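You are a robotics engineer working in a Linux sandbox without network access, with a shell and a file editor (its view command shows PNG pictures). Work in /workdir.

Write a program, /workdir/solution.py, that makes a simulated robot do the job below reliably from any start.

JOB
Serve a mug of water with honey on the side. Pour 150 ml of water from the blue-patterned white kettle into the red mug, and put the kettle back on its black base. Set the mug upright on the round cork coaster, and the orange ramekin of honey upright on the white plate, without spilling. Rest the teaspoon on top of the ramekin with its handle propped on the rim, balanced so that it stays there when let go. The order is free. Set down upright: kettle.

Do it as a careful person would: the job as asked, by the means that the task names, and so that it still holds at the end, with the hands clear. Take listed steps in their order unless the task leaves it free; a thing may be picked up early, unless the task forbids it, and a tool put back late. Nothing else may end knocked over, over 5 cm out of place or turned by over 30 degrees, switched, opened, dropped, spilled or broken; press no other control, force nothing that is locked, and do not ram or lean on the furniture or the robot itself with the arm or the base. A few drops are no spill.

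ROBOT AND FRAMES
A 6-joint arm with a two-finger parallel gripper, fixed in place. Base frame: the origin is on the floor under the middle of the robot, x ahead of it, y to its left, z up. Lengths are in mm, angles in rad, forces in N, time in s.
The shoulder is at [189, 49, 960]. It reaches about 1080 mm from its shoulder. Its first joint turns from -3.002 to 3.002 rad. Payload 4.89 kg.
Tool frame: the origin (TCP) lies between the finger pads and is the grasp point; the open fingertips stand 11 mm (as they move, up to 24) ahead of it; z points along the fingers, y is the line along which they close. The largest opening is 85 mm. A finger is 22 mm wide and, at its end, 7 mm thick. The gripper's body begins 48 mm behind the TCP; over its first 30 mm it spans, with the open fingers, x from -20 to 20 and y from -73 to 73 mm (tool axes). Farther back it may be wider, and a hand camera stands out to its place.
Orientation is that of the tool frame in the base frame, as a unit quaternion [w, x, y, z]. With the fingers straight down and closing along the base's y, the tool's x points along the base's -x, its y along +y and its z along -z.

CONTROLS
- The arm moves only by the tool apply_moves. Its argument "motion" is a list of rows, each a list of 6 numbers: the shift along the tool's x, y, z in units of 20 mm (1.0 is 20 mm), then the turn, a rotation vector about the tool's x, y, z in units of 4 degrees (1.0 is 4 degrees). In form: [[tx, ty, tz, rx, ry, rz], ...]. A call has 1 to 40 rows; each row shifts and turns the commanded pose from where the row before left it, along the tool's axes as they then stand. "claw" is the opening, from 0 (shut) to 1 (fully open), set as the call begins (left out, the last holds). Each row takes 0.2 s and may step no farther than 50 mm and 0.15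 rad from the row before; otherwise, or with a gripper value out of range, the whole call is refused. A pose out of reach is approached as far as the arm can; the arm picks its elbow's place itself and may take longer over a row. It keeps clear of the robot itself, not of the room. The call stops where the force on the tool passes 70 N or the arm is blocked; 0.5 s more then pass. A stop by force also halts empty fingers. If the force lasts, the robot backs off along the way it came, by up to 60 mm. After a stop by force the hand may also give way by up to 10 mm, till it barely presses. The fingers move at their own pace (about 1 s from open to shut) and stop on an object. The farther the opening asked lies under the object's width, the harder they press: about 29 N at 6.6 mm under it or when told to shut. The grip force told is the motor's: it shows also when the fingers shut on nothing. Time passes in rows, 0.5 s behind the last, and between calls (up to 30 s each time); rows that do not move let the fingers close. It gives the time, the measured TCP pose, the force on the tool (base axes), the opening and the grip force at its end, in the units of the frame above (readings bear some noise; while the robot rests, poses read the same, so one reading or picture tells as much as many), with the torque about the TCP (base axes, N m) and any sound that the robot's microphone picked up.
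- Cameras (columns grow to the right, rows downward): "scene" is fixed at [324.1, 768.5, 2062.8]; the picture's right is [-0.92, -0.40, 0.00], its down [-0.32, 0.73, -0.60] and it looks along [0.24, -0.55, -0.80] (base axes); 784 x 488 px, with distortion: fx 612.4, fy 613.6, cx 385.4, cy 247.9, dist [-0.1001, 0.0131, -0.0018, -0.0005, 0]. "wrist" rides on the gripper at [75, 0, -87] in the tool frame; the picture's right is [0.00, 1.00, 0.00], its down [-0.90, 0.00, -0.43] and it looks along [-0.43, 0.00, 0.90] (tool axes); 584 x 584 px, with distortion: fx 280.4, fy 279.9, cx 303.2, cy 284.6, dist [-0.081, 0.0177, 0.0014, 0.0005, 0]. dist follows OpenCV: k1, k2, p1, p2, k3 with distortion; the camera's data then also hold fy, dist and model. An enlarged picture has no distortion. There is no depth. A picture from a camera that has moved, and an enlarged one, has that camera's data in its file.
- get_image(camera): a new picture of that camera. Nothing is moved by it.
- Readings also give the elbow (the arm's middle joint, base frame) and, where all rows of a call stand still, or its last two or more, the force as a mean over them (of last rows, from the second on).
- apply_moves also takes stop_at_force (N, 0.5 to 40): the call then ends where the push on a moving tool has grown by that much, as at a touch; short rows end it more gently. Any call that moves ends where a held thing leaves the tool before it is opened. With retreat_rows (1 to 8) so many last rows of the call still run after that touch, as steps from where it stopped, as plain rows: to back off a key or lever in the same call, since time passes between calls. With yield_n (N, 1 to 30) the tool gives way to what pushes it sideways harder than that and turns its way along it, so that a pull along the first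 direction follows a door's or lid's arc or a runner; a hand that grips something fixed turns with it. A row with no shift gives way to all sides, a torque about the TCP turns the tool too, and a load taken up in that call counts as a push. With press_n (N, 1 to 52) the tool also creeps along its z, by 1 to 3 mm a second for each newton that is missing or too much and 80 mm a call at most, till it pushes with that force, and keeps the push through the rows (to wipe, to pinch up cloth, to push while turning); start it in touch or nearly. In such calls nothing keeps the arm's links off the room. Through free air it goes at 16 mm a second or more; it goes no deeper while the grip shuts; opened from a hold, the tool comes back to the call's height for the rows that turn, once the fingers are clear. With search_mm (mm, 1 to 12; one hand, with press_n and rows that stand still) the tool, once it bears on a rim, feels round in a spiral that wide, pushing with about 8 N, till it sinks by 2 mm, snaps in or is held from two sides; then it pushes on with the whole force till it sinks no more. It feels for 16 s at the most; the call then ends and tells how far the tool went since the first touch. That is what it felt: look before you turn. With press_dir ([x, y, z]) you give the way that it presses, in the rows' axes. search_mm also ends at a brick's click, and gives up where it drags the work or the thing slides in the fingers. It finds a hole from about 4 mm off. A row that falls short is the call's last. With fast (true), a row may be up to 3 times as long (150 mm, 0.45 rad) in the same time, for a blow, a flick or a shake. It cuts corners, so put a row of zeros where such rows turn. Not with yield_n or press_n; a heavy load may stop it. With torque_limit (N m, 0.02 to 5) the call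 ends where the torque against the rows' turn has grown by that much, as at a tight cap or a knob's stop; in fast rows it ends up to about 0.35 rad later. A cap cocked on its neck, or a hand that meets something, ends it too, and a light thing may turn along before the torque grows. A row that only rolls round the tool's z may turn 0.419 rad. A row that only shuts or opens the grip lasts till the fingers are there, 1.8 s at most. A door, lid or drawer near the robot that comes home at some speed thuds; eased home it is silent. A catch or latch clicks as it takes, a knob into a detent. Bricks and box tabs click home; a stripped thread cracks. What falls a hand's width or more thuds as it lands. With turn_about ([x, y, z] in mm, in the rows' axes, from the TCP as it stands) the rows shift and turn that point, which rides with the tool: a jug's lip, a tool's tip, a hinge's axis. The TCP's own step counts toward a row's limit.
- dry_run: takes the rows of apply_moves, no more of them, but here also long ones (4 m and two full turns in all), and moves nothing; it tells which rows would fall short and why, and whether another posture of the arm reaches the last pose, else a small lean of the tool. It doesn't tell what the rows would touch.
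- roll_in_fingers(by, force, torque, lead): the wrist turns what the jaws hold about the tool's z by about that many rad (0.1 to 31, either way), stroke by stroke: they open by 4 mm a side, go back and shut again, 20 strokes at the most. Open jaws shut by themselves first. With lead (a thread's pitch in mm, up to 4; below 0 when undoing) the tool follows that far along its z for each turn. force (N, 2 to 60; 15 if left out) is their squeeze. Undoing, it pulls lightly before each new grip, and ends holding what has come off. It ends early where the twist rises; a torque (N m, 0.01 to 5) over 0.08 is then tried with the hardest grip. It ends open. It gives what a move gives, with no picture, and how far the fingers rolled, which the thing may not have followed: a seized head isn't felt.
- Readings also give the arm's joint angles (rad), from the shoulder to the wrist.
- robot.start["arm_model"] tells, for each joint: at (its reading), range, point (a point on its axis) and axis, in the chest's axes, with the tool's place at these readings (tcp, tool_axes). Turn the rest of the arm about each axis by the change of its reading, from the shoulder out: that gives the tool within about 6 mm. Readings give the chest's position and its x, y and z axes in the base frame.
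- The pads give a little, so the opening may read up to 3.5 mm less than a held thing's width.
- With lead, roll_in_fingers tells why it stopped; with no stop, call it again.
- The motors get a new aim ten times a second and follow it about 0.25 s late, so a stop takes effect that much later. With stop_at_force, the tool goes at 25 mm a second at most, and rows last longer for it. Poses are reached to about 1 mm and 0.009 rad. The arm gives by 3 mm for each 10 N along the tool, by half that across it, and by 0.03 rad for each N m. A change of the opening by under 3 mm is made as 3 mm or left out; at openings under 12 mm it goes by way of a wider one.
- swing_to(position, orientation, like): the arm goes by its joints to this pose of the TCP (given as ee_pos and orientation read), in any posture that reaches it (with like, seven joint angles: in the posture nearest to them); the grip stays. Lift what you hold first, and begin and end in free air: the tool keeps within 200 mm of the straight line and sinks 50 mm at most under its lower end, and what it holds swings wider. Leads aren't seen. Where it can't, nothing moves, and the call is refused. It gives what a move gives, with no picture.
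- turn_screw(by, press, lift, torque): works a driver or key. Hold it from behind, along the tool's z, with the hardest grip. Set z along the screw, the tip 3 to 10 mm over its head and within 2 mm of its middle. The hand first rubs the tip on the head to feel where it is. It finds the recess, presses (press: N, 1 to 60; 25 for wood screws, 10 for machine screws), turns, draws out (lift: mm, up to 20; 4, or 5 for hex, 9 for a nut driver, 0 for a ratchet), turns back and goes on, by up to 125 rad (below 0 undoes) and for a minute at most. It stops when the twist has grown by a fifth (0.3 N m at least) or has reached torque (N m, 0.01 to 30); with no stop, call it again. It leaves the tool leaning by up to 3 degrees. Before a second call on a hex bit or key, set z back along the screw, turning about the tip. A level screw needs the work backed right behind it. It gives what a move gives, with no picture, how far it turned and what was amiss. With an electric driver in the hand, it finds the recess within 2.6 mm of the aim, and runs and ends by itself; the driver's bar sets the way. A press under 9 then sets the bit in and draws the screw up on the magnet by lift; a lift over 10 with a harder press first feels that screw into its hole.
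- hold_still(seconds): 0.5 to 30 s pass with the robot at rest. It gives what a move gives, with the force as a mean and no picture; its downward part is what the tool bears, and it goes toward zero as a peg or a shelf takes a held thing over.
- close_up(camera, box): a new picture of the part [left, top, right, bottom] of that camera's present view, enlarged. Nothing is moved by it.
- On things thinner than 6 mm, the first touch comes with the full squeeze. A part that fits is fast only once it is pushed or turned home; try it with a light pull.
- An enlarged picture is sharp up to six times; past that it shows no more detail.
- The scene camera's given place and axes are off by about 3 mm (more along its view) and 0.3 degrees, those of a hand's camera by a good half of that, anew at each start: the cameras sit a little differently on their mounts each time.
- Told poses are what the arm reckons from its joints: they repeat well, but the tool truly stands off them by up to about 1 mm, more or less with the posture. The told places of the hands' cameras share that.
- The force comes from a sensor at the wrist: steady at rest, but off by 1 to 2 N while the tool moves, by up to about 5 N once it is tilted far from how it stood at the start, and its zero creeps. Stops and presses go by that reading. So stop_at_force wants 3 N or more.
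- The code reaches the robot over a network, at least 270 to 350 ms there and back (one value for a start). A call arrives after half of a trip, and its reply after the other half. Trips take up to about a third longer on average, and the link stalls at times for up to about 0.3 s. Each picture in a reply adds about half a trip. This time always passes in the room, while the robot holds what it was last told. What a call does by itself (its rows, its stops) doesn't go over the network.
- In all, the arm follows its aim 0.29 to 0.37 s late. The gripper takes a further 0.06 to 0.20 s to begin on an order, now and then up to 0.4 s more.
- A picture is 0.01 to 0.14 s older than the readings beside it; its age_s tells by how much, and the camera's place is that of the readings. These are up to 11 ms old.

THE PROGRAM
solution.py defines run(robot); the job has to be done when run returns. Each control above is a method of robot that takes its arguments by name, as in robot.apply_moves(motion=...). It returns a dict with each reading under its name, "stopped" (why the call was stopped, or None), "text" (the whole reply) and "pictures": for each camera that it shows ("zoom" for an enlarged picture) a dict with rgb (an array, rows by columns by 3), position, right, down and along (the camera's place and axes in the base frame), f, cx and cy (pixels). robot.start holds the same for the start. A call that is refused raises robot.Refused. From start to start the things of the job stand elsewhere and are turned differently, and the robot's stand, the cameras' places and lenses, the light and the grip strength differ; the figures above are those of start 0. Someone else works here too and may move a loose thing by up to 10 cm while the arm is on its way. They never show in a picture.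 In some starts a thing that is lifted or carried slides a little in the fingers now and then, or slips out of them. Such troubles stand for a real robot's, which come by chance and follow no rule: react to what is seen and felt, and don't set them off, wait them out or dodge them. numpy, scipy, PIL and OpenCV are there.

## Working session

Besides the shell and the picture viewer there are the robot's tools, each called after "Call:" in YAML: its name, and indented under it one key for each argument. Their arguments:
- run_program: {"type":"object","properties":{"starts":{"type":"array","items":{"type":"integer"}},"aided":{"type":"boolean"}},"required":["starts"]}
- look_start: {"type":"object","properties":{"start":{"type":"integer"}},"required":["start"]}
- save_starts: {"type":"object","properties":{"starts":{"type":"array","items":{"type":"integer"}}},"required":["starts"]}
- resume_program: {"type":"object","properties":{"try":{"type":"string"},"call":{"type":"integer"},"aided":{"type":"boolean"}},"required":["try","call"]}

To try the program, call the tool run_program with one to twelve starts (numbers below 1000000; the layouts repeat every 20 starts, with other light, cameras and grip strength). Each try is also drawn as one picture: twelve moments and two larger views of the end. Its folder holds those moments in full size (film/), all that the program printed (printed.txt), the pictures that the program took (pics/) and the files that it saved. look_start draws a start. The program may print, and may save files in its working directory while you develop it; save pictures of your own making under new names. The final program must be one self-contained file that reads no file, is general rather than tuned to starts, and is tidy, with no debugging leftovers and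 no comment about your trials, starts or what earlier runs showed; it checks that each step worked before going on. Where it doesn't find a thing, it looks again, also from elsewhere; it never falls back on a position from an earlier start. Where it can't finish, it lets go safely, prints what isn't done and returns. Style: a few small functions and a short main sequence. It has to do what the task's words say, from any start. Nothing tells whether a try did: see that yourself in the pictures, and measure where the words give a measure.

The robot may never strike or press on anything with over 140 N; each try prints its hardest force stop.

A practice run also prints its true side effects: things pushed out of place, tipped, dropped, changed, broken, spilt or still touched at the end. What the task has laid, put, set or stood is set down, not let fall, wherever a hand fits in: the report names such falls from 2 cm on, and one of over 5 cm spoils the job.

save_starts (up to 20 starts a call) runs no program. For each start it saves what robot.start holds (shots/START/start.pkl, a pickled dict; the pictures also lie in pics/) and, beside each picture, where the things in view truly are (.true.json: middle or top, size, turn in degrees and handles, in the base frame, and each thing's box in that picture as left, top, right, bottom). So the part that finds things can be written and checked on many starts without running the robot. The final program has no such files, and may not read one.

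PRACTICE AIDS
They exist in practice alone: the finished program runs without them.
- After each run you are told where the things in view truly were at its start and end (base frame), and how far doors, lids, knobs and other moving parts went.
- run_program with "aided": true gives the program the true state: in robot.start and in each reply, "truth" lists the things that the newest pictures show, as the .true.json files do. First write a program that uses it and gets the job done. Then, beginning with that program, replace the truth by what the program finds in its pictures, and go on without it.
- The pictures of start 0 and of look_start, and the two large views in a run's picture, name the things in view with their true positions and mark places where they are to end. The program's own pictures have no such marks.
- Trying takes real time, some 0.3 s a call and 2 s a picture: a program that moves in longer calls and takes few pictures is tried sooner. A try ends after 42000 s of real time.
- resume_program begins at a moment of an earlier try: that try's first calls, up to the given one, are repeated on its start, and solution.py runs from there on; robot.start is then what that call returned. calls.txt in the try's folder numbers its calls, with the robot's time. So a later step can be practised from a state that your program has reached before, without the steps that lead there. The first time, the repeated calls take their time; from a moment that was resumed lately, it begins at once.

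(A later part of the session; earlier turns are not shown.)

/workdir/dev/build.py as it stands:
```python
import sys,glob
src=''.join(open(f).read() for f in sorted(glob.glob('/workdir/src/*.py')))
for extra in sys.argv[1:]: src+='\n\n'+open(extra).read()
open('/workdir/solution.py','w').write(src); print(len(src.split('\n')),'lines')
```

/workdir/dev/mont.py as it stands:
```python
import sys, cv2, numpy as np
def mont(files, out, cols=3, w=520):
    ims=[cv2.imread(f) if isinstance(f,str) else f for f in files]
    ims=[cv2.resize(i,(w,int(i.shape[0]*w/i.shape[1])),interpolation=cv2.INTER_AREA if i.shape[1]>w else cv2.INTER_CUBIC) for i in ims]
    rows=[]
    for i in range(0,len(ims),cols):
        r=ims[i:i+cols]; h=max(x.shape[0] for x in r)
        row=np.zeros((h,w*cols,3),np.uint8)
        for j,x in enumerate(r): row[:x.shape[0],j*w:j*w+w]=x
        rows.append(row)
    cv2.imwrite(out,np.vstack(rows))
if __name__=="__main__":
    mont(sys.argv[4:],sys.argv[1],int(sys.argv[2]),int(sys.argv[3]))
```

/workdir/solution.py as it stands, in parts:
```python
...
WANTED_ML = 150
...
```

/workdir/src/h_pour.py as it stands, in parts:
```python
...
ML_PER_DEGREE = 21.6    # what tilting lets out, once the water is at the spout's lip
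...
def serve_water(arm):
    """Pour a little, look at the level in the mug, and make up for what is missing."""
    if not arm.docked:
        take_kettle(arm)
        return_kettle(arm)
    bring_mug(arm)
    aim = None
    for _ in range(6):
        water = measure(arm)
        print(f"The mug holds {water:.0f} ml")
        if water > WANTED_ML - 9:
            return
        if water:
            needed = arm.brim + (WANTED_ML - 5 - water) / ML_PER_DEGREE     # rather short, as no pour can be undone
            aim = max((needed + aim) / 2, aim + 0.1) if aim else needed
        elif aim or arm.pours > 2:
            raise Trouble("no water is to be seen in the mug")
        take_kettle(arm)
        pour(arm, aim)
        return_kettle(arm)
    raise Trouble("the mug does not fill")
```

```bash
cd /workdir; cp -r src src_old7; python3 - <<'E'
p='src/h_pour.py'; s=open(p).read()
def rep(a,b):
    global s
    assert s.count(a)==1,a
    s=s.replace(a,b)
rep('''    """Pour a little, look at the level in the mug, and make up for what is missing."""
''','''    """Pour a little, look at the level in the mug, and make up for what is missing.

    No pour can be undone, so each is aimed short of the tilt that would be enough; a large one more so.
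    """
''')
rep('''    aim = None
    for _ in range(6):
''','''    aim = enough = None
    for _ in range(7):
''')
rep('''            needed = arm.brim + (WANTED_ML - 5 - water) / ML_PER_DEGREE     # rather short, as no pour can be undone
            aim = max((needed + aim) / 2, aim + 0.1) if aim else needed
''','''            more = (WANTED_ML - water) / ML_PER_DEGREE
            enough = (enough + arm.brim + more) / 2 if enough else arm.brim + more
            aim = max(enough - 0.2 - more / 10, (aim or 0) + 0.1)
''')
open(p,'w').write(s)
E
sed -n '/^def serve_water/,$p' src/h_pour.py; python3 dev/mock.py slip | cut -c1-62 | awk '/holds/{printf "%s ",$4;next} {printf "%s ",$0} /time/{print ""}'; python3 dev/build.py; cp solution.py tmp/sol_027.py; awk 'length>120' solution.py; diff tmp/sol_026.py solution.py
```

```text
def serve_water(arm):
    """Pour a little, look at the level in the mug, and make up for what is missing.

    No pour can be undone, so each is aimed short of the tilt that would be enough; a large one more so.
    """
    if not arm.docked:
        take_kettle(arm)
        return_kettle(arm)
    bring_mug(arm)
    aim = enough = None
    for _ in range(7):
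        water = measure(arm)
        print(f"The mug holds {water:.0f} ml")
        if water > WANTED_ML - 9:
            return
        if water:
            more = (WANTED_ML - water) / ML_PER_DEGREE
            enough = (enough + arm.brim + more) / 2 if enough else arm.brim + more
            aim = max(enough - 0.2 - more / 10, (aim or 0) + 0.1)
        elif aim or arm.pours > 2:
            raise Trouble("no water is to be seen in the mug")
        take_kettle(arm)
        pour(arm, aim)
        return_kettle(arm)
    raise Trouble("the mug does not fill")
0 45 130 140 142 Done 0 (0.44, 'move') time 686 calls 262 pics 149 ml 142 plan 3s ca 
0 55 130 139 142 Done 1 (0.33, 'move') time 680 calls 254 pics 147 ml 142 plan 5s ca 
0 85 135 140 143 Done 2 (0.36, 'take_kettle') time 655 calls 238 pics 143 ml 143 pla 
0 64 133 140 143 Done 3 (0.37, 'move') time 669 calls 248 pics 145 ml 143 plan 3s ca 
0 107 138 142 Done 4 (0.31, 'take_kettle') time 535 calls 204 pics 116 ml 142 pla 
0 86 136 140 143 Done 5 (0.3, 'move') time 653 calls 243 pics 144 ml 143 plan 5s tak 
0 64 134 140 143 Done 6 (0.32, 'move') time 658 calls 243 pics 144 ml 143 plan 5s ca 
0 110 138 142 Done 7 (0.32, 'take_kettle') time 531 calls 201 pics 115 ml 142 pla 
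0 45 130 140 142 Done 8 (0.47, 'move') time 665 calls 250 pics 145 ml 142 plan 4s ca 
0 55 130 139 142 Done 9 (0.32, 'take_kettle') time 676 calls 254 pics 147 ml 142 pla 
0 85 135 140 142 Done 10 (0.33, 'take_kettle') time 671 calls 249 pics 146 ml 142 pl 
0 64 133 140 143 Done 11 (0.44, 'move') time 671 calls 248 pics 145 ml 143 plan 5s c 
0 107 138 142 Done 12 (0.32, 'take_kettle') time 541 calls 203 pics 115 ml 142 pl 
0 85 137 141 143 Done 13 (0.3, 'move') time 659 calls 242 pics 143 ml 143 plan 4s ca 
0 72 135 140 142 Done 14 (0.33, 'take_kettle') time 657 calls 243 pics 144 ml 142 pl 
0 48 131 140 142 Done 15 (0.29, 'take_kettle') time 654 calls 243 pics 144 ml 142 pl 
0 46 129 139 142 Done 16 (0.32, 'take_kettle') time 676 calls 259 pics 148 ml 142 pl 
0 55 130 139 142 Done 17 (0.45, 'move') time 675 calls 254 pics 147 ml 142 plan 5s c 
0 85 135 140 143 Done 18 (0.33, 'move') time 672 calls 248 pics 145 ml 143 plan 6s c 
0 68 133 140 143 Done 19 (0.29, 'take_kettle') time 655 calls 249 pics 146 ml 143 pl 
1102 lines
1015c1015,1018
<     """Pour a little, look at the level in the mug, and make up for what is missing."""
---
>     """Pour a little, look at the level in the mug, and make up for what is missing.
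> 
>     No pour can be undone, so each is aimed short of the tilt that would be enough; a large one more so.
>     """
1020,1021c1023,1024
<     aim = None
<     for _ in range(6):
---
>     aim = enough = None
>     for _ in range(7):
1027,1028c1030,1032
<             needed = arm.brim + (WANTED_ML - 5 - water) / ML_PER_DEGREE     # rather short, as no pour can be undone
<             aim = max((needed + aim) / 2, aim + 0.1) if aim else needed
---
>             more = (WANTED_ML - water) / ML_PER_DEGREE
>             enough = (enough + arm.brim + more) / 2 if enough else arm.brim + more
>             aim = max(enough - 0.2 - more / 10, (aim or 0) + 0.1)
```

```bash
cd /workdir; sed -i 's|enough - 0.2 - more / 10|enough - 0.1 - more / 8|' src/h_pour.py; python3 dev/mock.py slip | cut -c1-40 | awk '/holds/{printf "%s ",$4;next} {printf "%s ",$0} /time/{print ""}'; python3 dev/build.py; cp solution.py tmp/sol_027.py; awk 'length>120' solution.py; python3 -c "import ast;ast.parse(open('solution.py').read())"
```

```text
0 45 129 141 Done 0 (0.44, 'move') time 548 calls 211 pics 
0 55 130 141 143 Done 1 (0.33, 'move') time 680 calls 254 pics 
0 85 136 142 Done 2 (0.36, 'take_kettle') time 524 calls 1 
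0 64 133 142 Done 3 (0.37, 'move') time 539 calls 203 pics 
0 107 139 144 Done 4 (0.31, 'take_kettle') time 535 calls 2 
0 86 137 142 Done 5 (0.3, 'move') time 528 calls 201 pics  
0 64 134 142 Done 6 (0.32, 'move') time 533 calls 201 pics 
0 110 139 143 Done 7 (0.32, 'take_kettle') time 532 calls 2 
0 45 129 141 Done 8 (0.47, 'move') time 528 calls 199 pics 
0 55 130 141 143 Done 9 (0.32, 'take_kettle') time 677 calls 2 
0 85 136 142 Done 10 (0.33, 'take_kettle') time 541 calls  
0 64 133 142 Done 11 (0.44, 'move') time 541 calls 203 pic 
0 107 139 144 Done 12 (0.32, 'take_kettle') time 542 calls  
0 85 137 142 Done 13 (0.3, 'move') time 534 calls 200 pics 
0 72 135 142 Done 14 (0.33, 'take_kettle') time 533 calls  
0 48 131 141 Done 15 (0.29, 'take_kettle') time 530 calls  
0 46 129 141 143 Done 16 (0.32, 'take_kettle') time 679 calls  
0 55 130 141 143 Done 17 (0.45, 'move') time 675 calls 254 pic 
0 85 136 142 Done 18 (0.33, 'move') time 542 calls 203 pic 
0 68 133 142 Done 19 (0.29, 'take_kettle') time 527 calls  
1102 lines
```

```bash
cd /workdir; cmp solution.py tmp/sol_027.py && echo same; ls -d runs/02[67]* | tr '\n' ' '; grep -n "enough" solution.py
```

```text
same
runs/026_start1040 runs/026_start1041 runs/026_start1042 runs/026_start1046 runs/026_start1048 runs/026_start1049 runs/026_start1050 runs/026_start1051 runs/026_start1053 runs/026_start1055 runs/026_start1057 runs/026_start1059 1017:    No pour can be undone, so each is aimed short of the tilt that would be enough; a large one more so.
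1023:    aim = enough = None
1031:            enough = (enough + arm.brim + more) / 2 if enough else arm.brim + more
1032:            aim = max(enough - 0.1 - more / 8, (aim or 0) + 0.1)
```

Call:
run_program:
  starts: [1043,1044,1045,1047,1052,1054,1056,1058,1068,1069,1070,1075]
  aided: false

```text
start 1043: the program ran to its end; ended at 511 s after 247 calls; force stops 0; side effects: none; picture: runs/027_start1043/film.png
truly, at the start (base frame, mm): ceramic kettle middle [1028.0, 31.0, 1020.0], turned -143.0 degrees; mug middle [748.0, 219.0, 962.0], turned 59.0 degrees; cork coaster middle [501.0, 190.0, 918.0], turned -30.0 degrees; ramekin middle [822.0, -69.0, 936.0], turned -131.0 degrees; side plate middle [609.0, -276.0, 927.0], turned 149.0 degrees; teaspoon middle [467.0, -14.0, 919.0], turned -81.0 degrees
truly, at the end (base frame, mm): ceramic kettle middle [1030.0, 29.0, 1020.0], turned -143.0 degrees; mug middle [510.0, 203.0, 967.0], turned 66.0 degrees; cork coaster middle [501.0, 190.0, 918.0], turned -30.0 degrees; ramekin middle [608.0, -275.0, 941.0], turned 176.0 degrees; side plate middle [609.0, -276.0, 927.0], turned 149.0 degrees; teaspoon middle [595.0, -268.0, 965.0], turned -117.0 degrees; cake fork middle [431.0, 248.0, 919.0], turned -45.0 degrees
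truly, parts that move: kettle lid turns from 0 (shut) to 82 (open) degrees: -0 at the start, -0 to -0 on the way, -0 at the end; sink light switch turns from 0 (shut) to 40 (open) degrees: 40 at the start, 40 to 40 on the way, 40 at the end; kettle switch turns from 0 (shut) to 14 (open) degrees: -0 at the start, -0 to -0 on the way, 0 at the end
The mug holds 0 ml
The mug holds 110 ml
The mug holds 142 ml
Done

start 1044: the program ran to its end; ended at 524 s after 249 calls; force stops 0; side effects: none; picture: runs/027_start1044/film.png
truly, at the start (base frame, mm): ceramic kettle middle [1099.0, -39.0, 1020.0], turned -143.0 degrees; mug middle [754.0, 113.0, 962.0], turned 64.0 degrees; cork coaster middle [579.0, 148.0, 918.0], turned -46.0 degrees; ramekin middle [800.0, -96.0, 936.0], turned 78.0 degrees; side plate middle [757.0, -323.0, 927.0], turned -17.0 degrees; teaspoon middle [503.0, -149.0, 919.0], turned -150.0 degrees; faucet spout middle [428.0, -722.0, 1248.0], turned to 0.0 degrees (shut -35.0, open 70.0)
truly, at the end (base frame, mm): ceramic kettle middle [1101.0, -40.0, 1020.0], turned -139.0 degrees; mug middle [583.0, 164.0, 967.0], turned 78.0 degrees; cork coaster middle [579.0, 148.0, 918.0], turned -46.0 degrees; ramekin middle [757.0, -323.0, 941.0], turned 56.0 degrees; side plate middle [757.0, -323.0, 927.0], turned -17.0 degrees; teaspoon middle [749.0, -329.0, 965.0], turned -55.0 degrees; cake fork middle [502.0, 177.0, 919.0], turned -45.0 degrees
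truly, parts that move: faucet spout turns from -35 (shut) to 70 (open) degrees: 0 at the start, 0 to 0 on the way, 0 at the end; kettle lid turns from 0 (shut) to 82 (open) degrees: -0 at the start, -0 to -0 on the way, -0 at the end; sink light switch turns from 0 (shut) to 40 (open) degrees: 40 at the start, 40 to 40 on the way, 40 at the end
The mug holds 0 ml
The mug holds 116 ml
The mug holds 162 ml
Done

start 1045: the program ran to its end; ended at 714 s after 337 calls; force stops 0; side effects: none; picture: runs/027_start1045/film.png
truly, at the start (base frame, mm): ceramic kettle middle [1099.0, -39.0, 1020.0], turned -143.0 degrees; mug middle [780.0, 183.0, 962.0], turned 54.0 degrees; cork coaster middle [602.0, 26.0, 918.0], turned -145.0 degrees; ramekin middle [783.0, -131.0, 936.0], turned -86.0 degrees; side plate middle [659.0, -335.0, 927.0], turned 56.0 degrees; teaspoon middle [571.0, -143.0, 919.0], turned 60.0 degrees
truly, at the end (base frame, mm): ceramic kettle middle [1099.0, -38.0, 1020.0], turned -142.0 degrees; mug middle [614.0, 39.0, 968.0], turned 48.0 degrees; cork coaster middle [602.0, 26.0, 918.0], turned -145.0 degrees; ramekin middle [656.0, -335.0, 941.0], turned -107.0 degrees; side plate middle [659.0, -335.0, 927.0], turned 56.0 degrees; teaspoon middle [666.0, -329.0, 965.0], turned 121.0 degrees; cake fork middle [502.0, 177.0, 919.0], turned -45.0 degrees
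truly, parts that move: kettle lid turns from 0 (shut) to 82 (open) degrees: -0 at the start, -0 to -0 on the way, -0 at the end; sink light switch turns from 0 (shut) to 40 (open) degrees: 40 at the start, 40 to 40 on the way, 40 at the end; kettle switch turns from 0 (shut) to 14 (open) degrees: -0 at the start, -0 to -0 on the way, 0 at the end; pan drawer slides from 0 (shut) to 450 (open) mm: 0 at the start, 0 to 0 on the way, 0 at the end
The mug holds 0 ml
The mug holds 59 ml
The mug holds 133 ml
The mug holds 148 ml
Done

start 1047: the program ran to its end; ended at 682 s after 326 calls; force stops 0; side effects: none; picture: runs/027_start1047/film.png
truly, at the start (base frame, mm): ceramic kettle middle [1099.0, -40.0, 1020.0], turned -143.0 degrees; mug middle [854.0, 227.0, 962.0], turned 104.0 degrees; cork coaster middle [673.0, 6.0, 918.0], turned -171.0 degrees; ramekin middle [547.0, -1.0, 936.0], turned 128.0 degrees; side plate middle [667.0, -334.0, 927.0], turned 52.0 degrees; teaspoon middle [449.0, -214.0, 919.0], turned 22.0 degrees
truly, at the end (base frame, mm): ceramic kettle middle [1098.0, -39.0, 1020.0], turned -135.0 degrees; mug middle [675.0, 25.0, 968.0], turned 91.0 degrees; cork coaster middle [673.0, 6.0, 918.0], turned -171.0 degrees; ramekin middle [667.0, -338.0, 941.0], turned 105.0 degrees; side plate middle [667.0, -334.0, 927.0], turned 52.0 degrees; teaspoon middle [668.0, -349.0, 965.0], turned 1.0 degrees; cake fork middle [502.0, 177.0, 919.0], turned -45.0 degrees
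truly, parts that move: kettle lid turns from 0 (shut) to 82 (open) degrees: -0 at the start, -0 to -0 on the way, -0 at the end; sink light switch turns from 0 (shut) to 40 (open) degrees: 40 at the start, 40 to 40 on the way, 40 at the end; kettle switch turns from 0 (shut) to 14 (open) degrees: -0 at the start, -0 to -0 on the way, -0 at the end
The mug holds 0 ml
The mug holds 64 ml
The mug holds 121 ml
The mug holds 143 ml
Done

start 1052: the program ran to its end; ended at 830 s after 384 calls; force stops 0; side effects: none; picture: runs/027_start1052/film.png
truly, at the start (base frame, mm): ceramic kettle middle [1099.0, -39.0, 1020.0], turned -143.0 degrees; mug middle [953.0, 268.0, 962.0], turned -76.0 degrees; cork coaster middle [557.0, 62.0, 918.0], turned -111.0 degrees; ramekin middle [819.0, -62.0, 936.0], turned -12.0 degrees; side plate middle [705.0, -398.0, 927.0], turned -90.0 degrees; teaspoon middle [479.0, -201.0, 919.0], turned 162.0 degrees
truly, at the end (base frame, mm): ceramic kettle middle [1099.0, -40.0, 1020.0], turned -135.0 degrees; mug middle [559.0, 49.0, 967.0], turned -77.0 degrees; cork coaster middle [557.0, 62.0, 918.0], turned -111.0 degrees; ramekin middle [706.0, -397.0, 941.0], turned -34.0 degrees; side plate middle [705.0, -398.0, 927.0], turned -90.0 degrees; teaspoon middle [695.0, -401.0, 965.0], turned -61.0 degrees; cake fork middle [502.0, 177.0, 919.0], turned -45.0 degrees
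truly, parts that move: kettle lid turns from 0 (shut) to 82 (open) degrees: -0 at the start, -0 to -0 on the way, -0 at the end; sink light switch turns from 0 (shut) to 40 (open) degrees: 40 at the start, 40 to 40 on the way, 40 at the end; faucet spout turns from -35 (shut) to 70 (open) degrees: 0 at the start, 0 to 0 on the way, 0 at the end; kettle switch turns from 0 (shut) to 14 (open) degrees: -0 at the start, -0 to -0 on the way, 0 at the end
The mug holds 0 ml
The mug holds 50 ml
The mug holds 116 ml
The mug holds 137 ml
The mug holds 152 ml
Done

start 1054: the program ran to its end; ended at 727 s after 335 calls; force stops 0; side effects: none; picture: runs/027_start1054/film.png
truly, at the start (base frame, mm): ceramic kettle middle [1099.0, 31.0, 1020.0], turned -143.0 degrees; mug middle [944.0, 334.0, 962.0], turned -175.0 degrees; cork coaster middle [689.0, 130.0, 918.0], turned -160.0 degrees; ramekin middle [835.0, 73.0, 936.0], turned 6.0 degrees; side plate middle [728.0, -334.0, 927.0], turned -122.0 degrees; teaspoon middle [586.0, -67.0, 919.0], turned -77.0 degrees
truly, at the end (base frame, mm): ceramic kettle middle [1101.0, 29.0, 1020.0], turned -130.0 degrees; mug middle [681.0, 143.0, 968.0], turned 118.0 degrees; cork coaster middle [689.0, 130.0, 918.0], turned -160.0 degrees; ramekin middle [728.0, -335.0, 941.0], turned 4.0 degrees; side plate middle [728.0, -334.0, 927.0], turned -122.0 degrees; teaspoon middle [720.0, -341.0, 965.0], turned -56.0 degrees; cake fork middle [502.0, 248.0, 919.0], turned -45.0 degrees
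truly, parts that move: kettle lid turns from 0 (shut) to 82 (open) degrees: -0 at the start, -0 to -0 on the way, -0 at the end; faucet spout turns from -35 (shut) to 70 (open) degrees: 0 at the start, 0 to 0 on the way, 0 at the end; sink light switch turns from 0 (shut) to 40 (open) degrees: 40 at the start, 40 to 40 on the way, 40 at the end; kettle switch turns from 0 (shut) to 14 (open) degrees: -0 at the start, -0 to -0 on the way, 0 at the end
Trouble: the mug has moved
The mug holds 0 ml
The mug holds 70 ml
The mug holds 129 ml
The mug holds 142 ml
Done

start 1056: the program ran to its end; ended at 708 s after 339 calls; force stops 0; side effects: none; picture: runs/027_start1056/film.png
truly, at the start (base frame, mm): ceramic kettle middle [1099.0, -39.0, 1020.0], turned -143.0 degrees; mug middle [867.0, 172.0, 962.0], turned 90.0 degrees; cork coaster middle [675.0, 197.0, 918.0], turned -39.0 degrees; ramekin middle [739.0, 81.0, 936.0], turned -18.0 degrees; side plate middle [776.0, -363.0, 927.0], turned -39.0 degrees; teaspoon middle [570.0, -202.0, 919.0], turned 60.0 degrees; faucet spout middle [428.0, -722.0, 1248.0], turned to 0.0 degrees (shut -35.0, open 70.0)
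truly, at the end (base frame, mm): ceramic kettle middle [1101.0, -40.0, 1020.0], turned -134.0 degrees; mug middle [668.0, 213.0, 967.0], turned 112.0 degrees; cork coaster middle [675.0, 197.0, 918.0], turned -39.0 degrees; ramekin middle [774.0, -367.0, 941.0], turned -29.0 degrees; side plate middle [776.0, -363.0, 927.0], turned -39.0 degrees; teaspoon middle [783.0, -361.0, 965.0], turned 122.0 degrees; cake fork middle [502.0, 177.0, 919.0], turned -45.0 degrees
truly, parts that move: faucet spout turns from -35 (shut) to 70 (open) degrees: 0 at the start, 0 to 0 on the way, 0 at the end; kettle lid turns from 0 (shut) to 82 (open) degrees: -0 at the start, -0 to -0 on the way, -0 at the end; sink light switch turns from 0 (shut) to 40 (open) degrees: 40 at the start, 40 to 40 on the way, 40 at the end; kettle switch turns from 0 (shut) to 14 (open) degrees: -0 at the start, -0 to -0 on the way, 0 at the end; pan drawer slides from 0 (shut) to 450 (open) mm: 0 at the start, 0 to 0 on the way, 0 at the end
The mug holds 0 ml
The mug holds 88 ml
The mug holds 133 ml
The mug holds 159 ml
Done

start 1058: the program ran to its end; ended at 659 s after 310 calls; force stops 0; side effects: none; picture: runs/027_start1058/film.png
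truly, at the start (base frame, mm): ceramic kettle middle [1064.0, -75.0, 1020.0], turned -143.0 degrees; mug middle [887.0, 259.0, 962.0], turned 176.0 degrees; cork coaster middle [528.0, 52.0, 918.0], turned -57.0 degrees; ramekin middle [613.0, -250.0, 936.0], turned -147.0 degrees; side plate middle [738.0, -346.0, 927.0], turned -37.0 degrees; teaspoon middle [473.0, -339.0, 919.0], turned 68.0 degrees; cake fork middle [467.0, 141.0, 919.0], turned -45.0 degrees
truly, at the end (base frame, mm): ceramic kettle middle [1065.0, -76.0, 1020.0], turned -144.0 degrees; mug middle [510.0, 53.0, 967.0], turned 170.0 degrees; cork coaster middle [528.0, 52.0, 918.0], turned -57.0 degrees; ramekin middle [739.0, -346.0, 941.0], turned -152.0 degrees; side plate middle [738.0, -346.0, 927.0], turned -37.0 degrees; teaspoon middle [748.0, -341.0, 965.0], turned 123.0 degrees; cake fork middle [467.0, 141.0, 919.0], turned -45.0 degrees
truly, parts that move: kettle lid turns from 0 (shut) to 82 (open) degrees: -0 at the start, -0 to -0 on the way, -0 at the end; sink light switch turns from 0 (shut) to 40 (open) degrees: 40 at the start, 40 to 40 on the way, 40 at the end; kettle switch turns from 0 (shut) to 14 (open) degrees: -0 at the start, -0 to -0 on the way, -0 at the end; pan drawer slides from 0 (shut) to 450 (open) mm: 0 at the start, 0 to 0 on the way, 0 at the end
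The mug holds 0 ml
The mug holds 0 ml
The mug holds 42 ml
The mug holds 145 ml
Done

start 1068: the program ran to its end; ended at 490 s after 233 calls; force stops 0; side effects: none; picture: runs/027_start1068/film.png
truly, at the start (base frame, mm): ceramic kettle middle [1028.0, -39.0, 1020.0], turned -143.0 degrees; mug middle [671.0, 312.0, 962.0], turned 156.0 degrees; cork coaster middle [554.0, 20.0, 918.0], turned -28.0 degrees; ramekin middle [672.0, -182.0, 936.0], turned 54.0 degrees; side plate middle [652.0, -414.0, 927.0], turned -107.0 degrees; teaspoon middle [484.0, -200.0, 919.0], turned -155.0 degrees; cake fork middle [431.0, 177.0, 919.0], turned -45.0 degrees
truly, at the end (base frame, mm): ceramic kettle middle [1030.0, -40.0, 1020.0], turned -144.0 degrees; mug middle [542.0, 33.0, 968.0], turned 133.0 degrees; cork coaster middle [554.0, 20.0, 918.0], turned -28.0 degrees; ramekin middle [651.0, -418.0, 941.0], turned 65.0 degrees; side plate middle [652.0, -414.0, 927.0], turned -107.0 degrees; teaspoon middle [642.0, -420.0, 965.0], turned -65.0 degrees; cake fork middle [431.0, 177.0, 919.0], turned -45.0 degrees
truly, parts that move: sink light switch turns from 0 (shut) to 40 (open) degrees: 40 at the start, 40 to 40 on the way, 40 at the end; kettle lid turns from 0 (shut) to 82 (open) degrees: -0 at the start, -0 to -0 on the way, -0 at the end; kettle switch turns from 0 (shut) to 14 (open) degrees: -0 at the start, -0 to -0 on the way, -0 at the end; pan drawer slides from 0 (shut) to 450 (open) mm: 0 at the start, 0 to 0 on the way, 0 at the end
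The mug holds 0 ml
The mug holds 100 ml
The mug holds 145 ml
Done

start 1069: the program ran to its end; ended at 726 s after 342 calls; force stops 0; side effects: none; picture: runs/027_start1069/film.png
truly, at the start (base frame, mm): ceramic kettle middle [1099.0, -39.0, 1020.0], turned -143.0 degrees; mug middle [685.0, 375.0, 962.0], turned -44.0 degrees; cork coaster middle [710.0, 89.0, 918.0], turned 6.0 degrees; ramekin middle [776.0, -33.0, 936.0], turned -15.0 degrees; side plate middle [746.0, -340.0, 927.0], turned -122.0 degrees; teaspoon middle [627.0, -129.0, 919.0], turned 45.0 degrees; cake fork middle [502.0, 177.0, 919.0], turned -45.0 degrees
truly, at the end (base frame, mm): ceramic kettle middle [1101.0, -40.0, 1020.0], turned -139.0 degrees; mug middle [720.0, 76.0, 967.0], turned -59.0 degrees; cork coaster middle [710.0, 89.0, 918.0], turned 6.0 degrees; ramekin middle [746.0, -339.0, 941.0], turned -33.0 degrees; side plate middle [746.0, -340.0, 927.0], turned -122.0 degrees; teaspoon middle [756.0, -334.0, 965.0], turned 124.0 degrees; cake fork middle [502.0, 177.0, 919.0], turned -45.0 degrees
truly, parts that move: sink light switch turns from 0 (shut) to 40 (open) degrees: 40 at the start, 40 to 40 on the way, 40 at the end; kettle lid turns from 0 (shut) to 82 (open) degrees: -0 at the start, -0 to -0 on the way, -0 at the end; kettle switch turns from 0 (shut) to 14 (open) degrees: -0 at the start, -0 to -0 on the way, -0 at the end
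The mug holds 0 ml
The mug holds 75 ml
The mug holds 133 ml
The mug holds 145 ml
Trouble: the arm fell short: stopped in row 8: the held thing left the tool; the commanded pose is now the measured one
Done

start 1070: the program ran to its end; ended at 525 s after 264 calls; force stops 0; side effects: none; picture: runs/027_start1070/film.png
truly, at the start (base frame, mm): ceramic kettle middle [1064.0, 67.0, 1020.0], turned -143.0 degrees; mug middle [775.0, 251.0, 962.0], turned 156.0 degrees; cork coaster middle [590.0, 216.0, 918.0], turned 43.0 degrees; ramekin middle [492.0, -58.0, 936.0], turned 92.0 degrees; side plate middle [692.0, -290.0, 927.0], turned 83.0 degrees; teaspoon middle [734.0, -106.0, 919.0], turned 33.0 degrees; faucet spout middle [393.0, -616.0, 1248.0], turned to 0.0 degrees (shut -35.0, open 70.0)
truly, at the end (base frame, mm): ceramic kettle middle [1063.0, 68.0, 1020.0], turned -143.0 degrees; mug middle [571.0, 220.0, 968.0], turned 161.0 degrees; cork coaster middle [590.0, 217.0, 918.0], turned 43.0 degrees; ramekin middle [691.0, -289.0, 941.0], turned 105.0 degrees; side plate middle [692.0, -290.0, 927.0], turned 83.0 degrees; teaspoon middle [699.0, -281.0, 965.0], turned 125.0 degrees; cake fork middle [467.0, 283.0, 919.0], turned -45.0 degrees
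truly, parts that move: faucet spout turns from -35 (shut) to 70 (open) degrees: 0 at the start, 0 to 0 on the way, 0 at the end; kettle lid turns from 0 (shut) to 82 (open) degrees: -0 at the start, -0 to -0 on the way, -0 at the end; sink light switch turns from 0 (shut) to 40 (open) degrees: 40 at the start, 40 to 40 on the way, 40 at the end; kettle switch turns from 0 (shut) to 14 (open) degrees: -0 at the start, -0 to -0 on the way, 0 at the end
The mug holds 0 ml
The mug holds 45 ml
The mug holds 159 ml
Done

start 1075: the program ran to its end; ended at 673 s after 318 calls; force stops 0; side effects: none; picture: runs/027_start1075/film.png
truly, at the start (base frame, mm): ceramic kettle middle [1099.0, 31.0, 1020.0], turned -143.0 degrees; mug middle [762.0, 460.0, 962.0], turned 123.0 degrees; cork coaster middle [647.0, 257.0, 918.0], turned 145.0 degrees; ramekin middle [708.0, -46.0, 936.0], turned 64.0 degrees; side plate middle [793.0, -267.0, 927.0], turned 146.0 degrees; teaspoon middle [593.0, -181.0, 919.0], turned -26.0 degrees
truly, at the end (base frame, mm): ceramic kettle middle [1101.0, 29.0, 1020.0], turned -131.0 degrees; mug middle [640.0, 272.0, 968.0], turned 113.0 degrees; cork coaster middle [647.0, 257.0, 918.0], turned 145.0 degrees; ramekin middle [794.0, -266.0, 941.0], turned 48.0 degrees; side plate middle [793.0, -267.0, 927.0], turned 146.0 degrees; teaspoon middle [781.0, -263.0, 965.0], turned -110.0 degrees; cake fork middle [502.0, 248.0, 919.0], turned -45.0 degrees
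truly, parts that move: kettle lid turns from 0 (shut) to 82 (open) degrees: -0 at the start, -0 to -0 on the way, -0 at the end; kettle switch turns from 0 (shut) to 14 (open) degrees: -0 at the start, -0 to -0 on the way, 0 at the end; sink light switch turns from 0 (shut) to 40 (open) degrees: 40 at the start, 40 to 40 on the way, 40 at the end
The mug holds 0 ml
The mug holds 107 ml
The mug holds 134 ml
The mug holds 145 ml
Done
```

```bash
cd /workdir; cmp solution.py runs/027_start1075/solution.py && echo "same as tried"; python3 tmp/k2.py 027; python3 dev/mont.py tmp/s1069.png 8 240 $(ls runs/027_start1069/pics/*.png | tail -32); grep -n -i -E "open\(|pickle|import |truth|debug|trial" solution.py; awk 'length>120' solution.py | wc -l
```

```text
same as tried
runs/027_start1043 229_zoom.png 141
runs/027_start1044 238_zoom.png 162
runs/027_start1045 326_zoom.png 148
runs/027_start1047 319_zoom.png 142
runs/027_start1052 384_zoom.png 152
runs/027_start1054 323_zoom.png 142
runs/027_start1056 327_zoom.png 159
runs/027_start1058 300_zoom.png 144
runs/027_start1068 219_zoom.png 145
runs/027_start1069 314_zoom.png 145
runs/027_start1070 238_zoom.png 159
runs/027_start1075 306_zoom.png 146
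6:from itertools import product
8:import cv2
9:import numpy as np
10:from numpy.linalg import inv, norm
11:from scipy.optimize import least_squares
12:from scipy.spatial.transform import Rotation
0
```

View /workdir/tmp/ends.png

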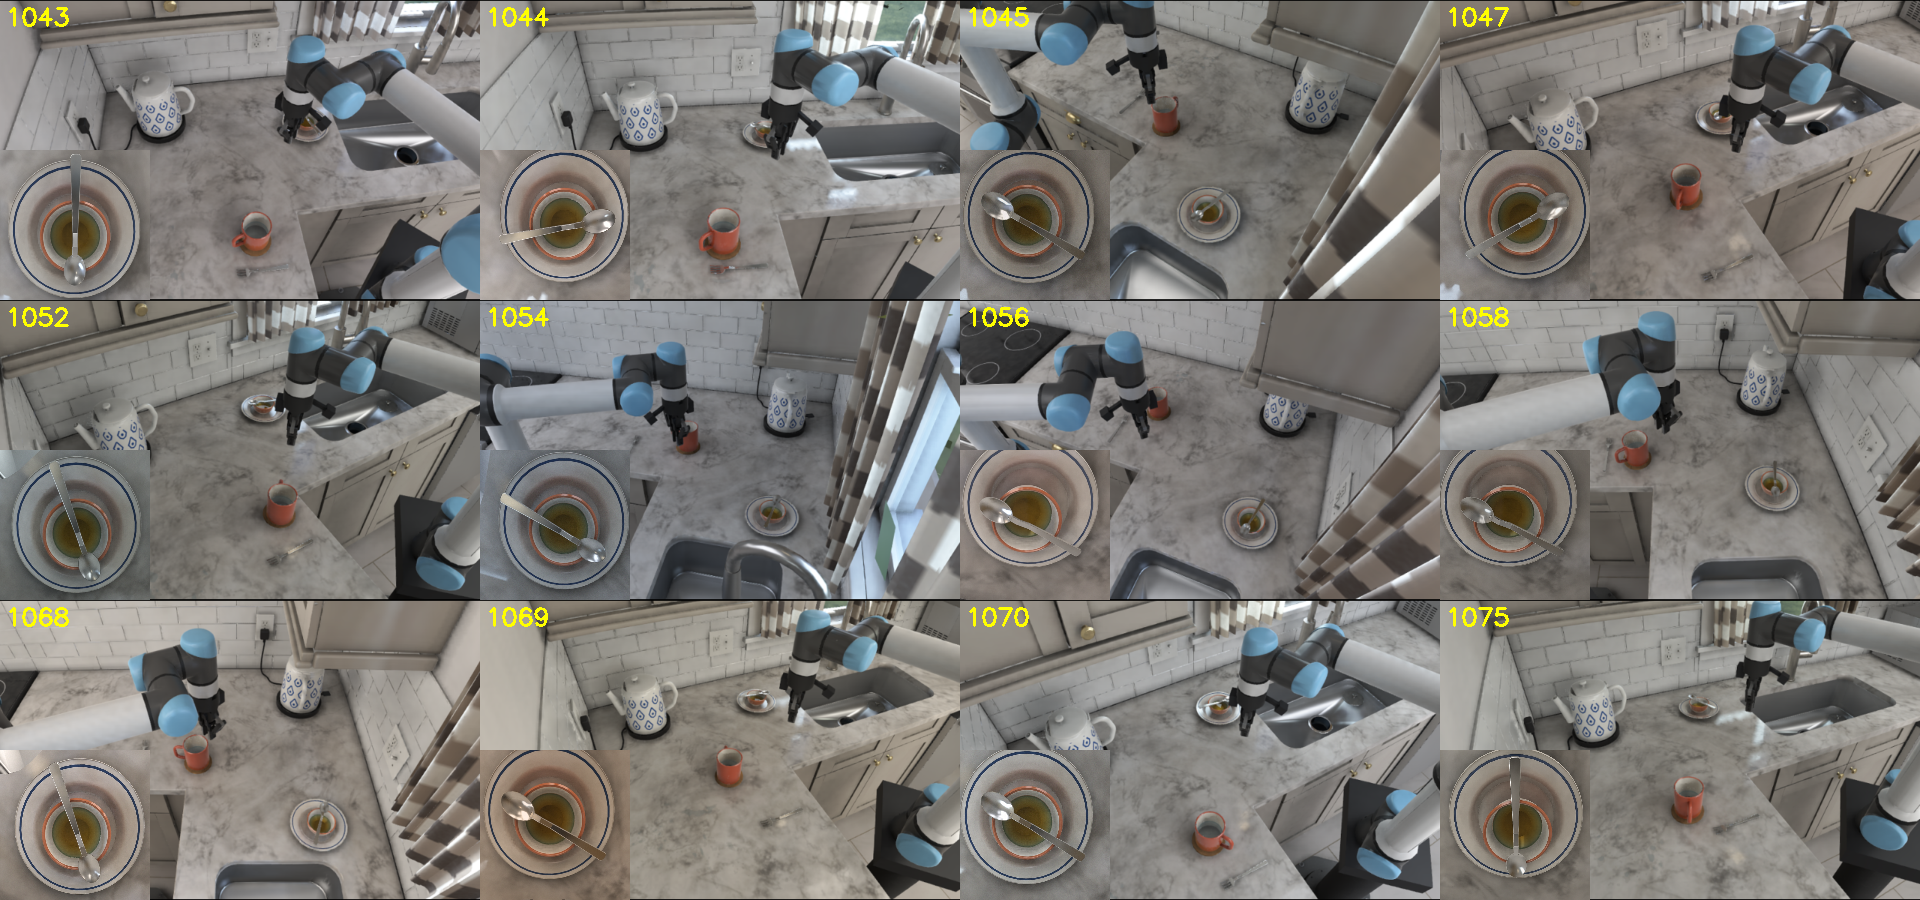

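View /workdir/tmp/water.png

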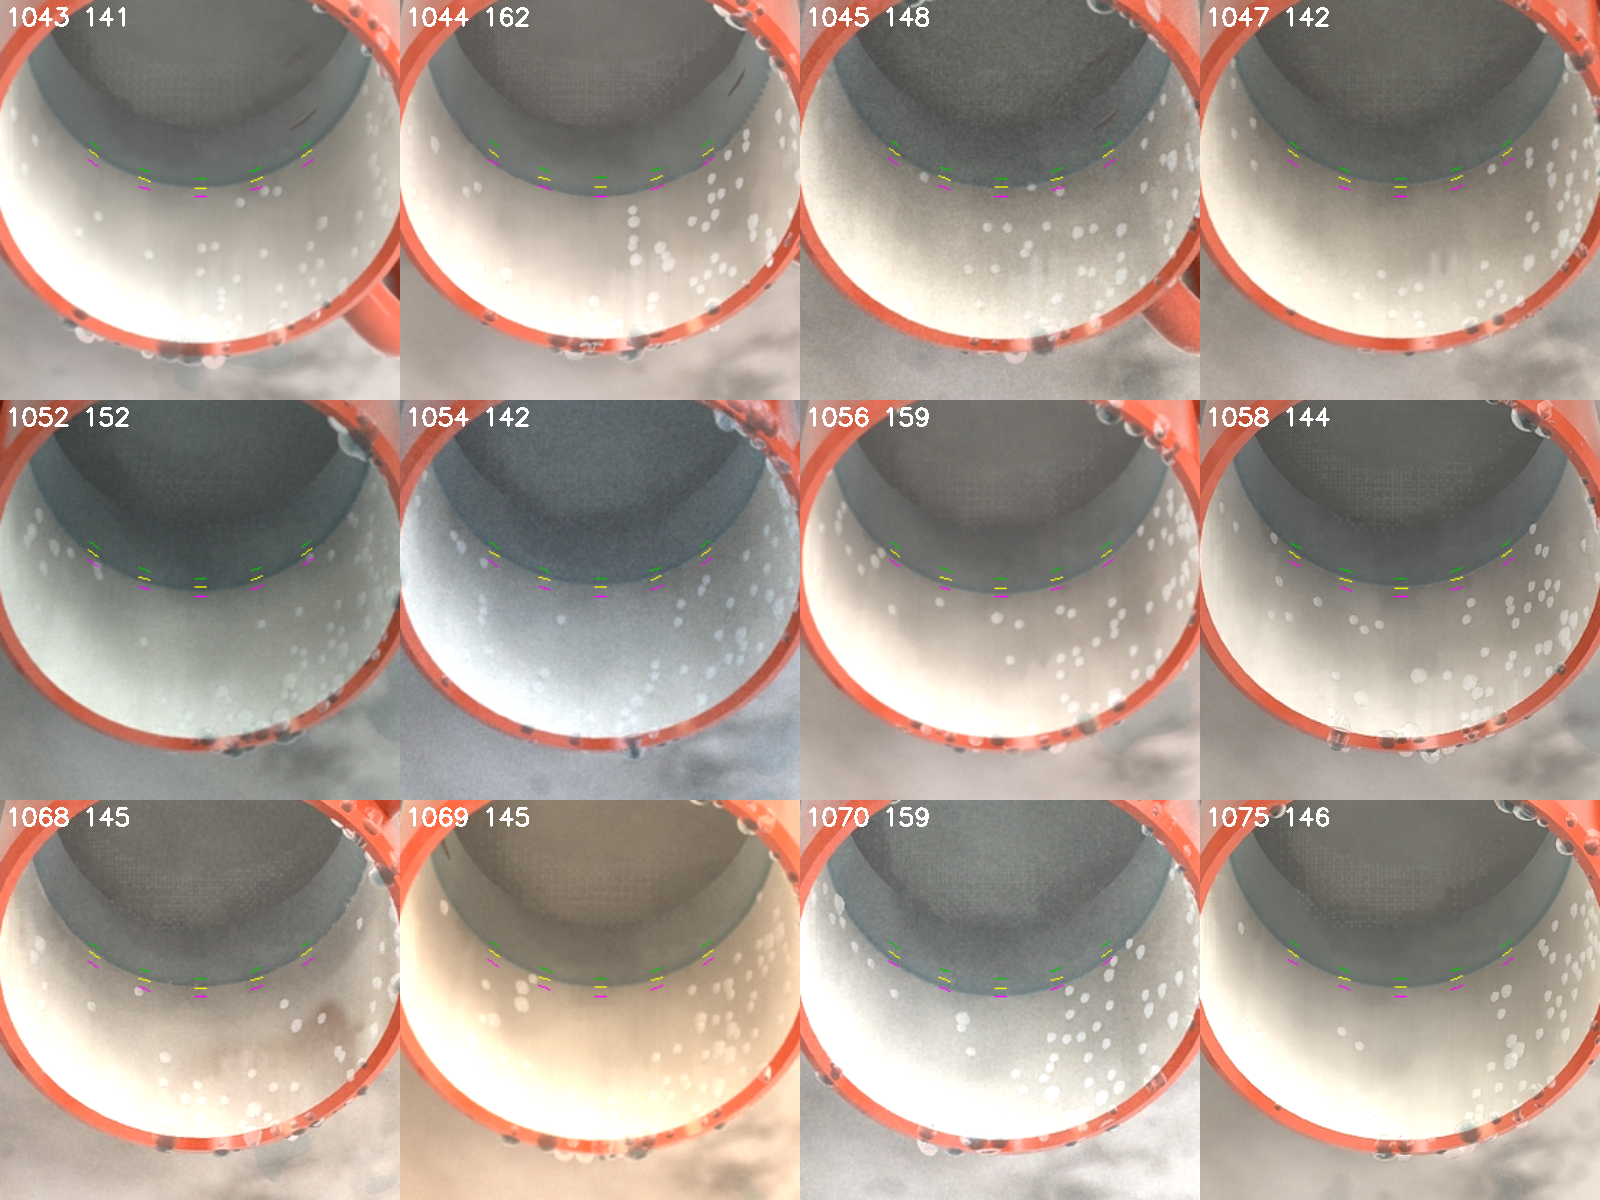

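View /workdir/tmp/s1069.png

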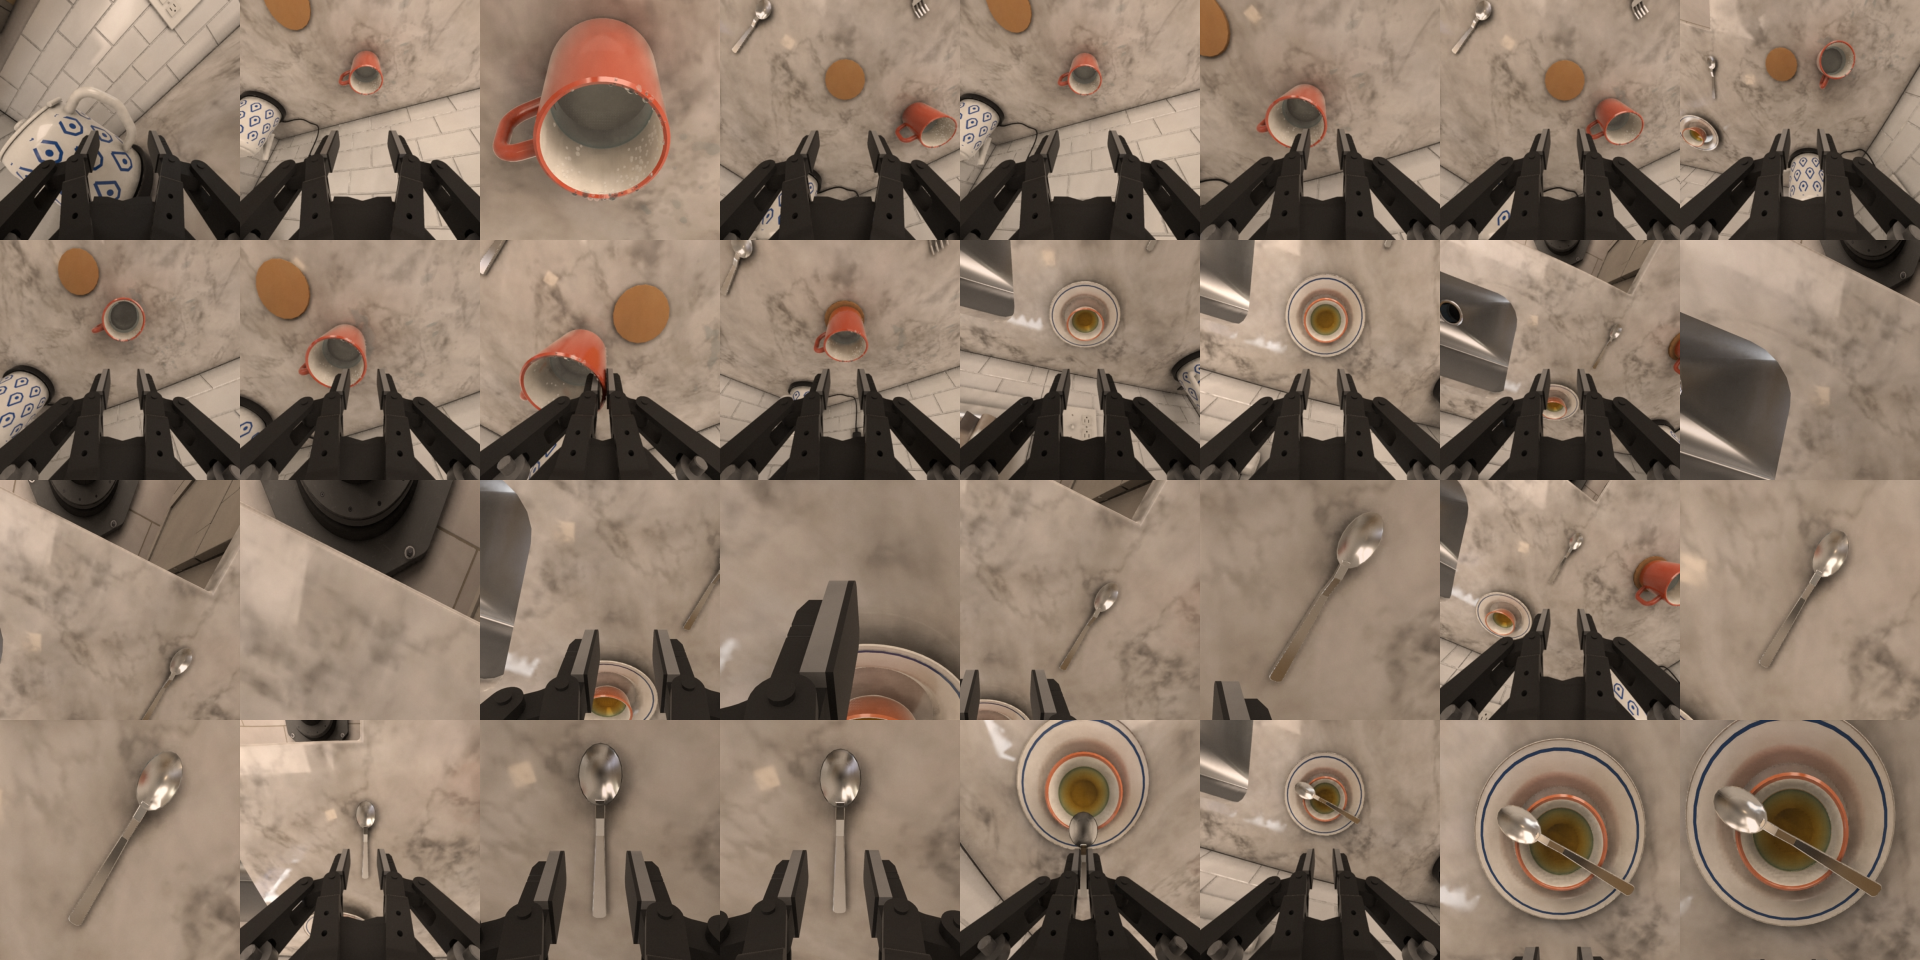

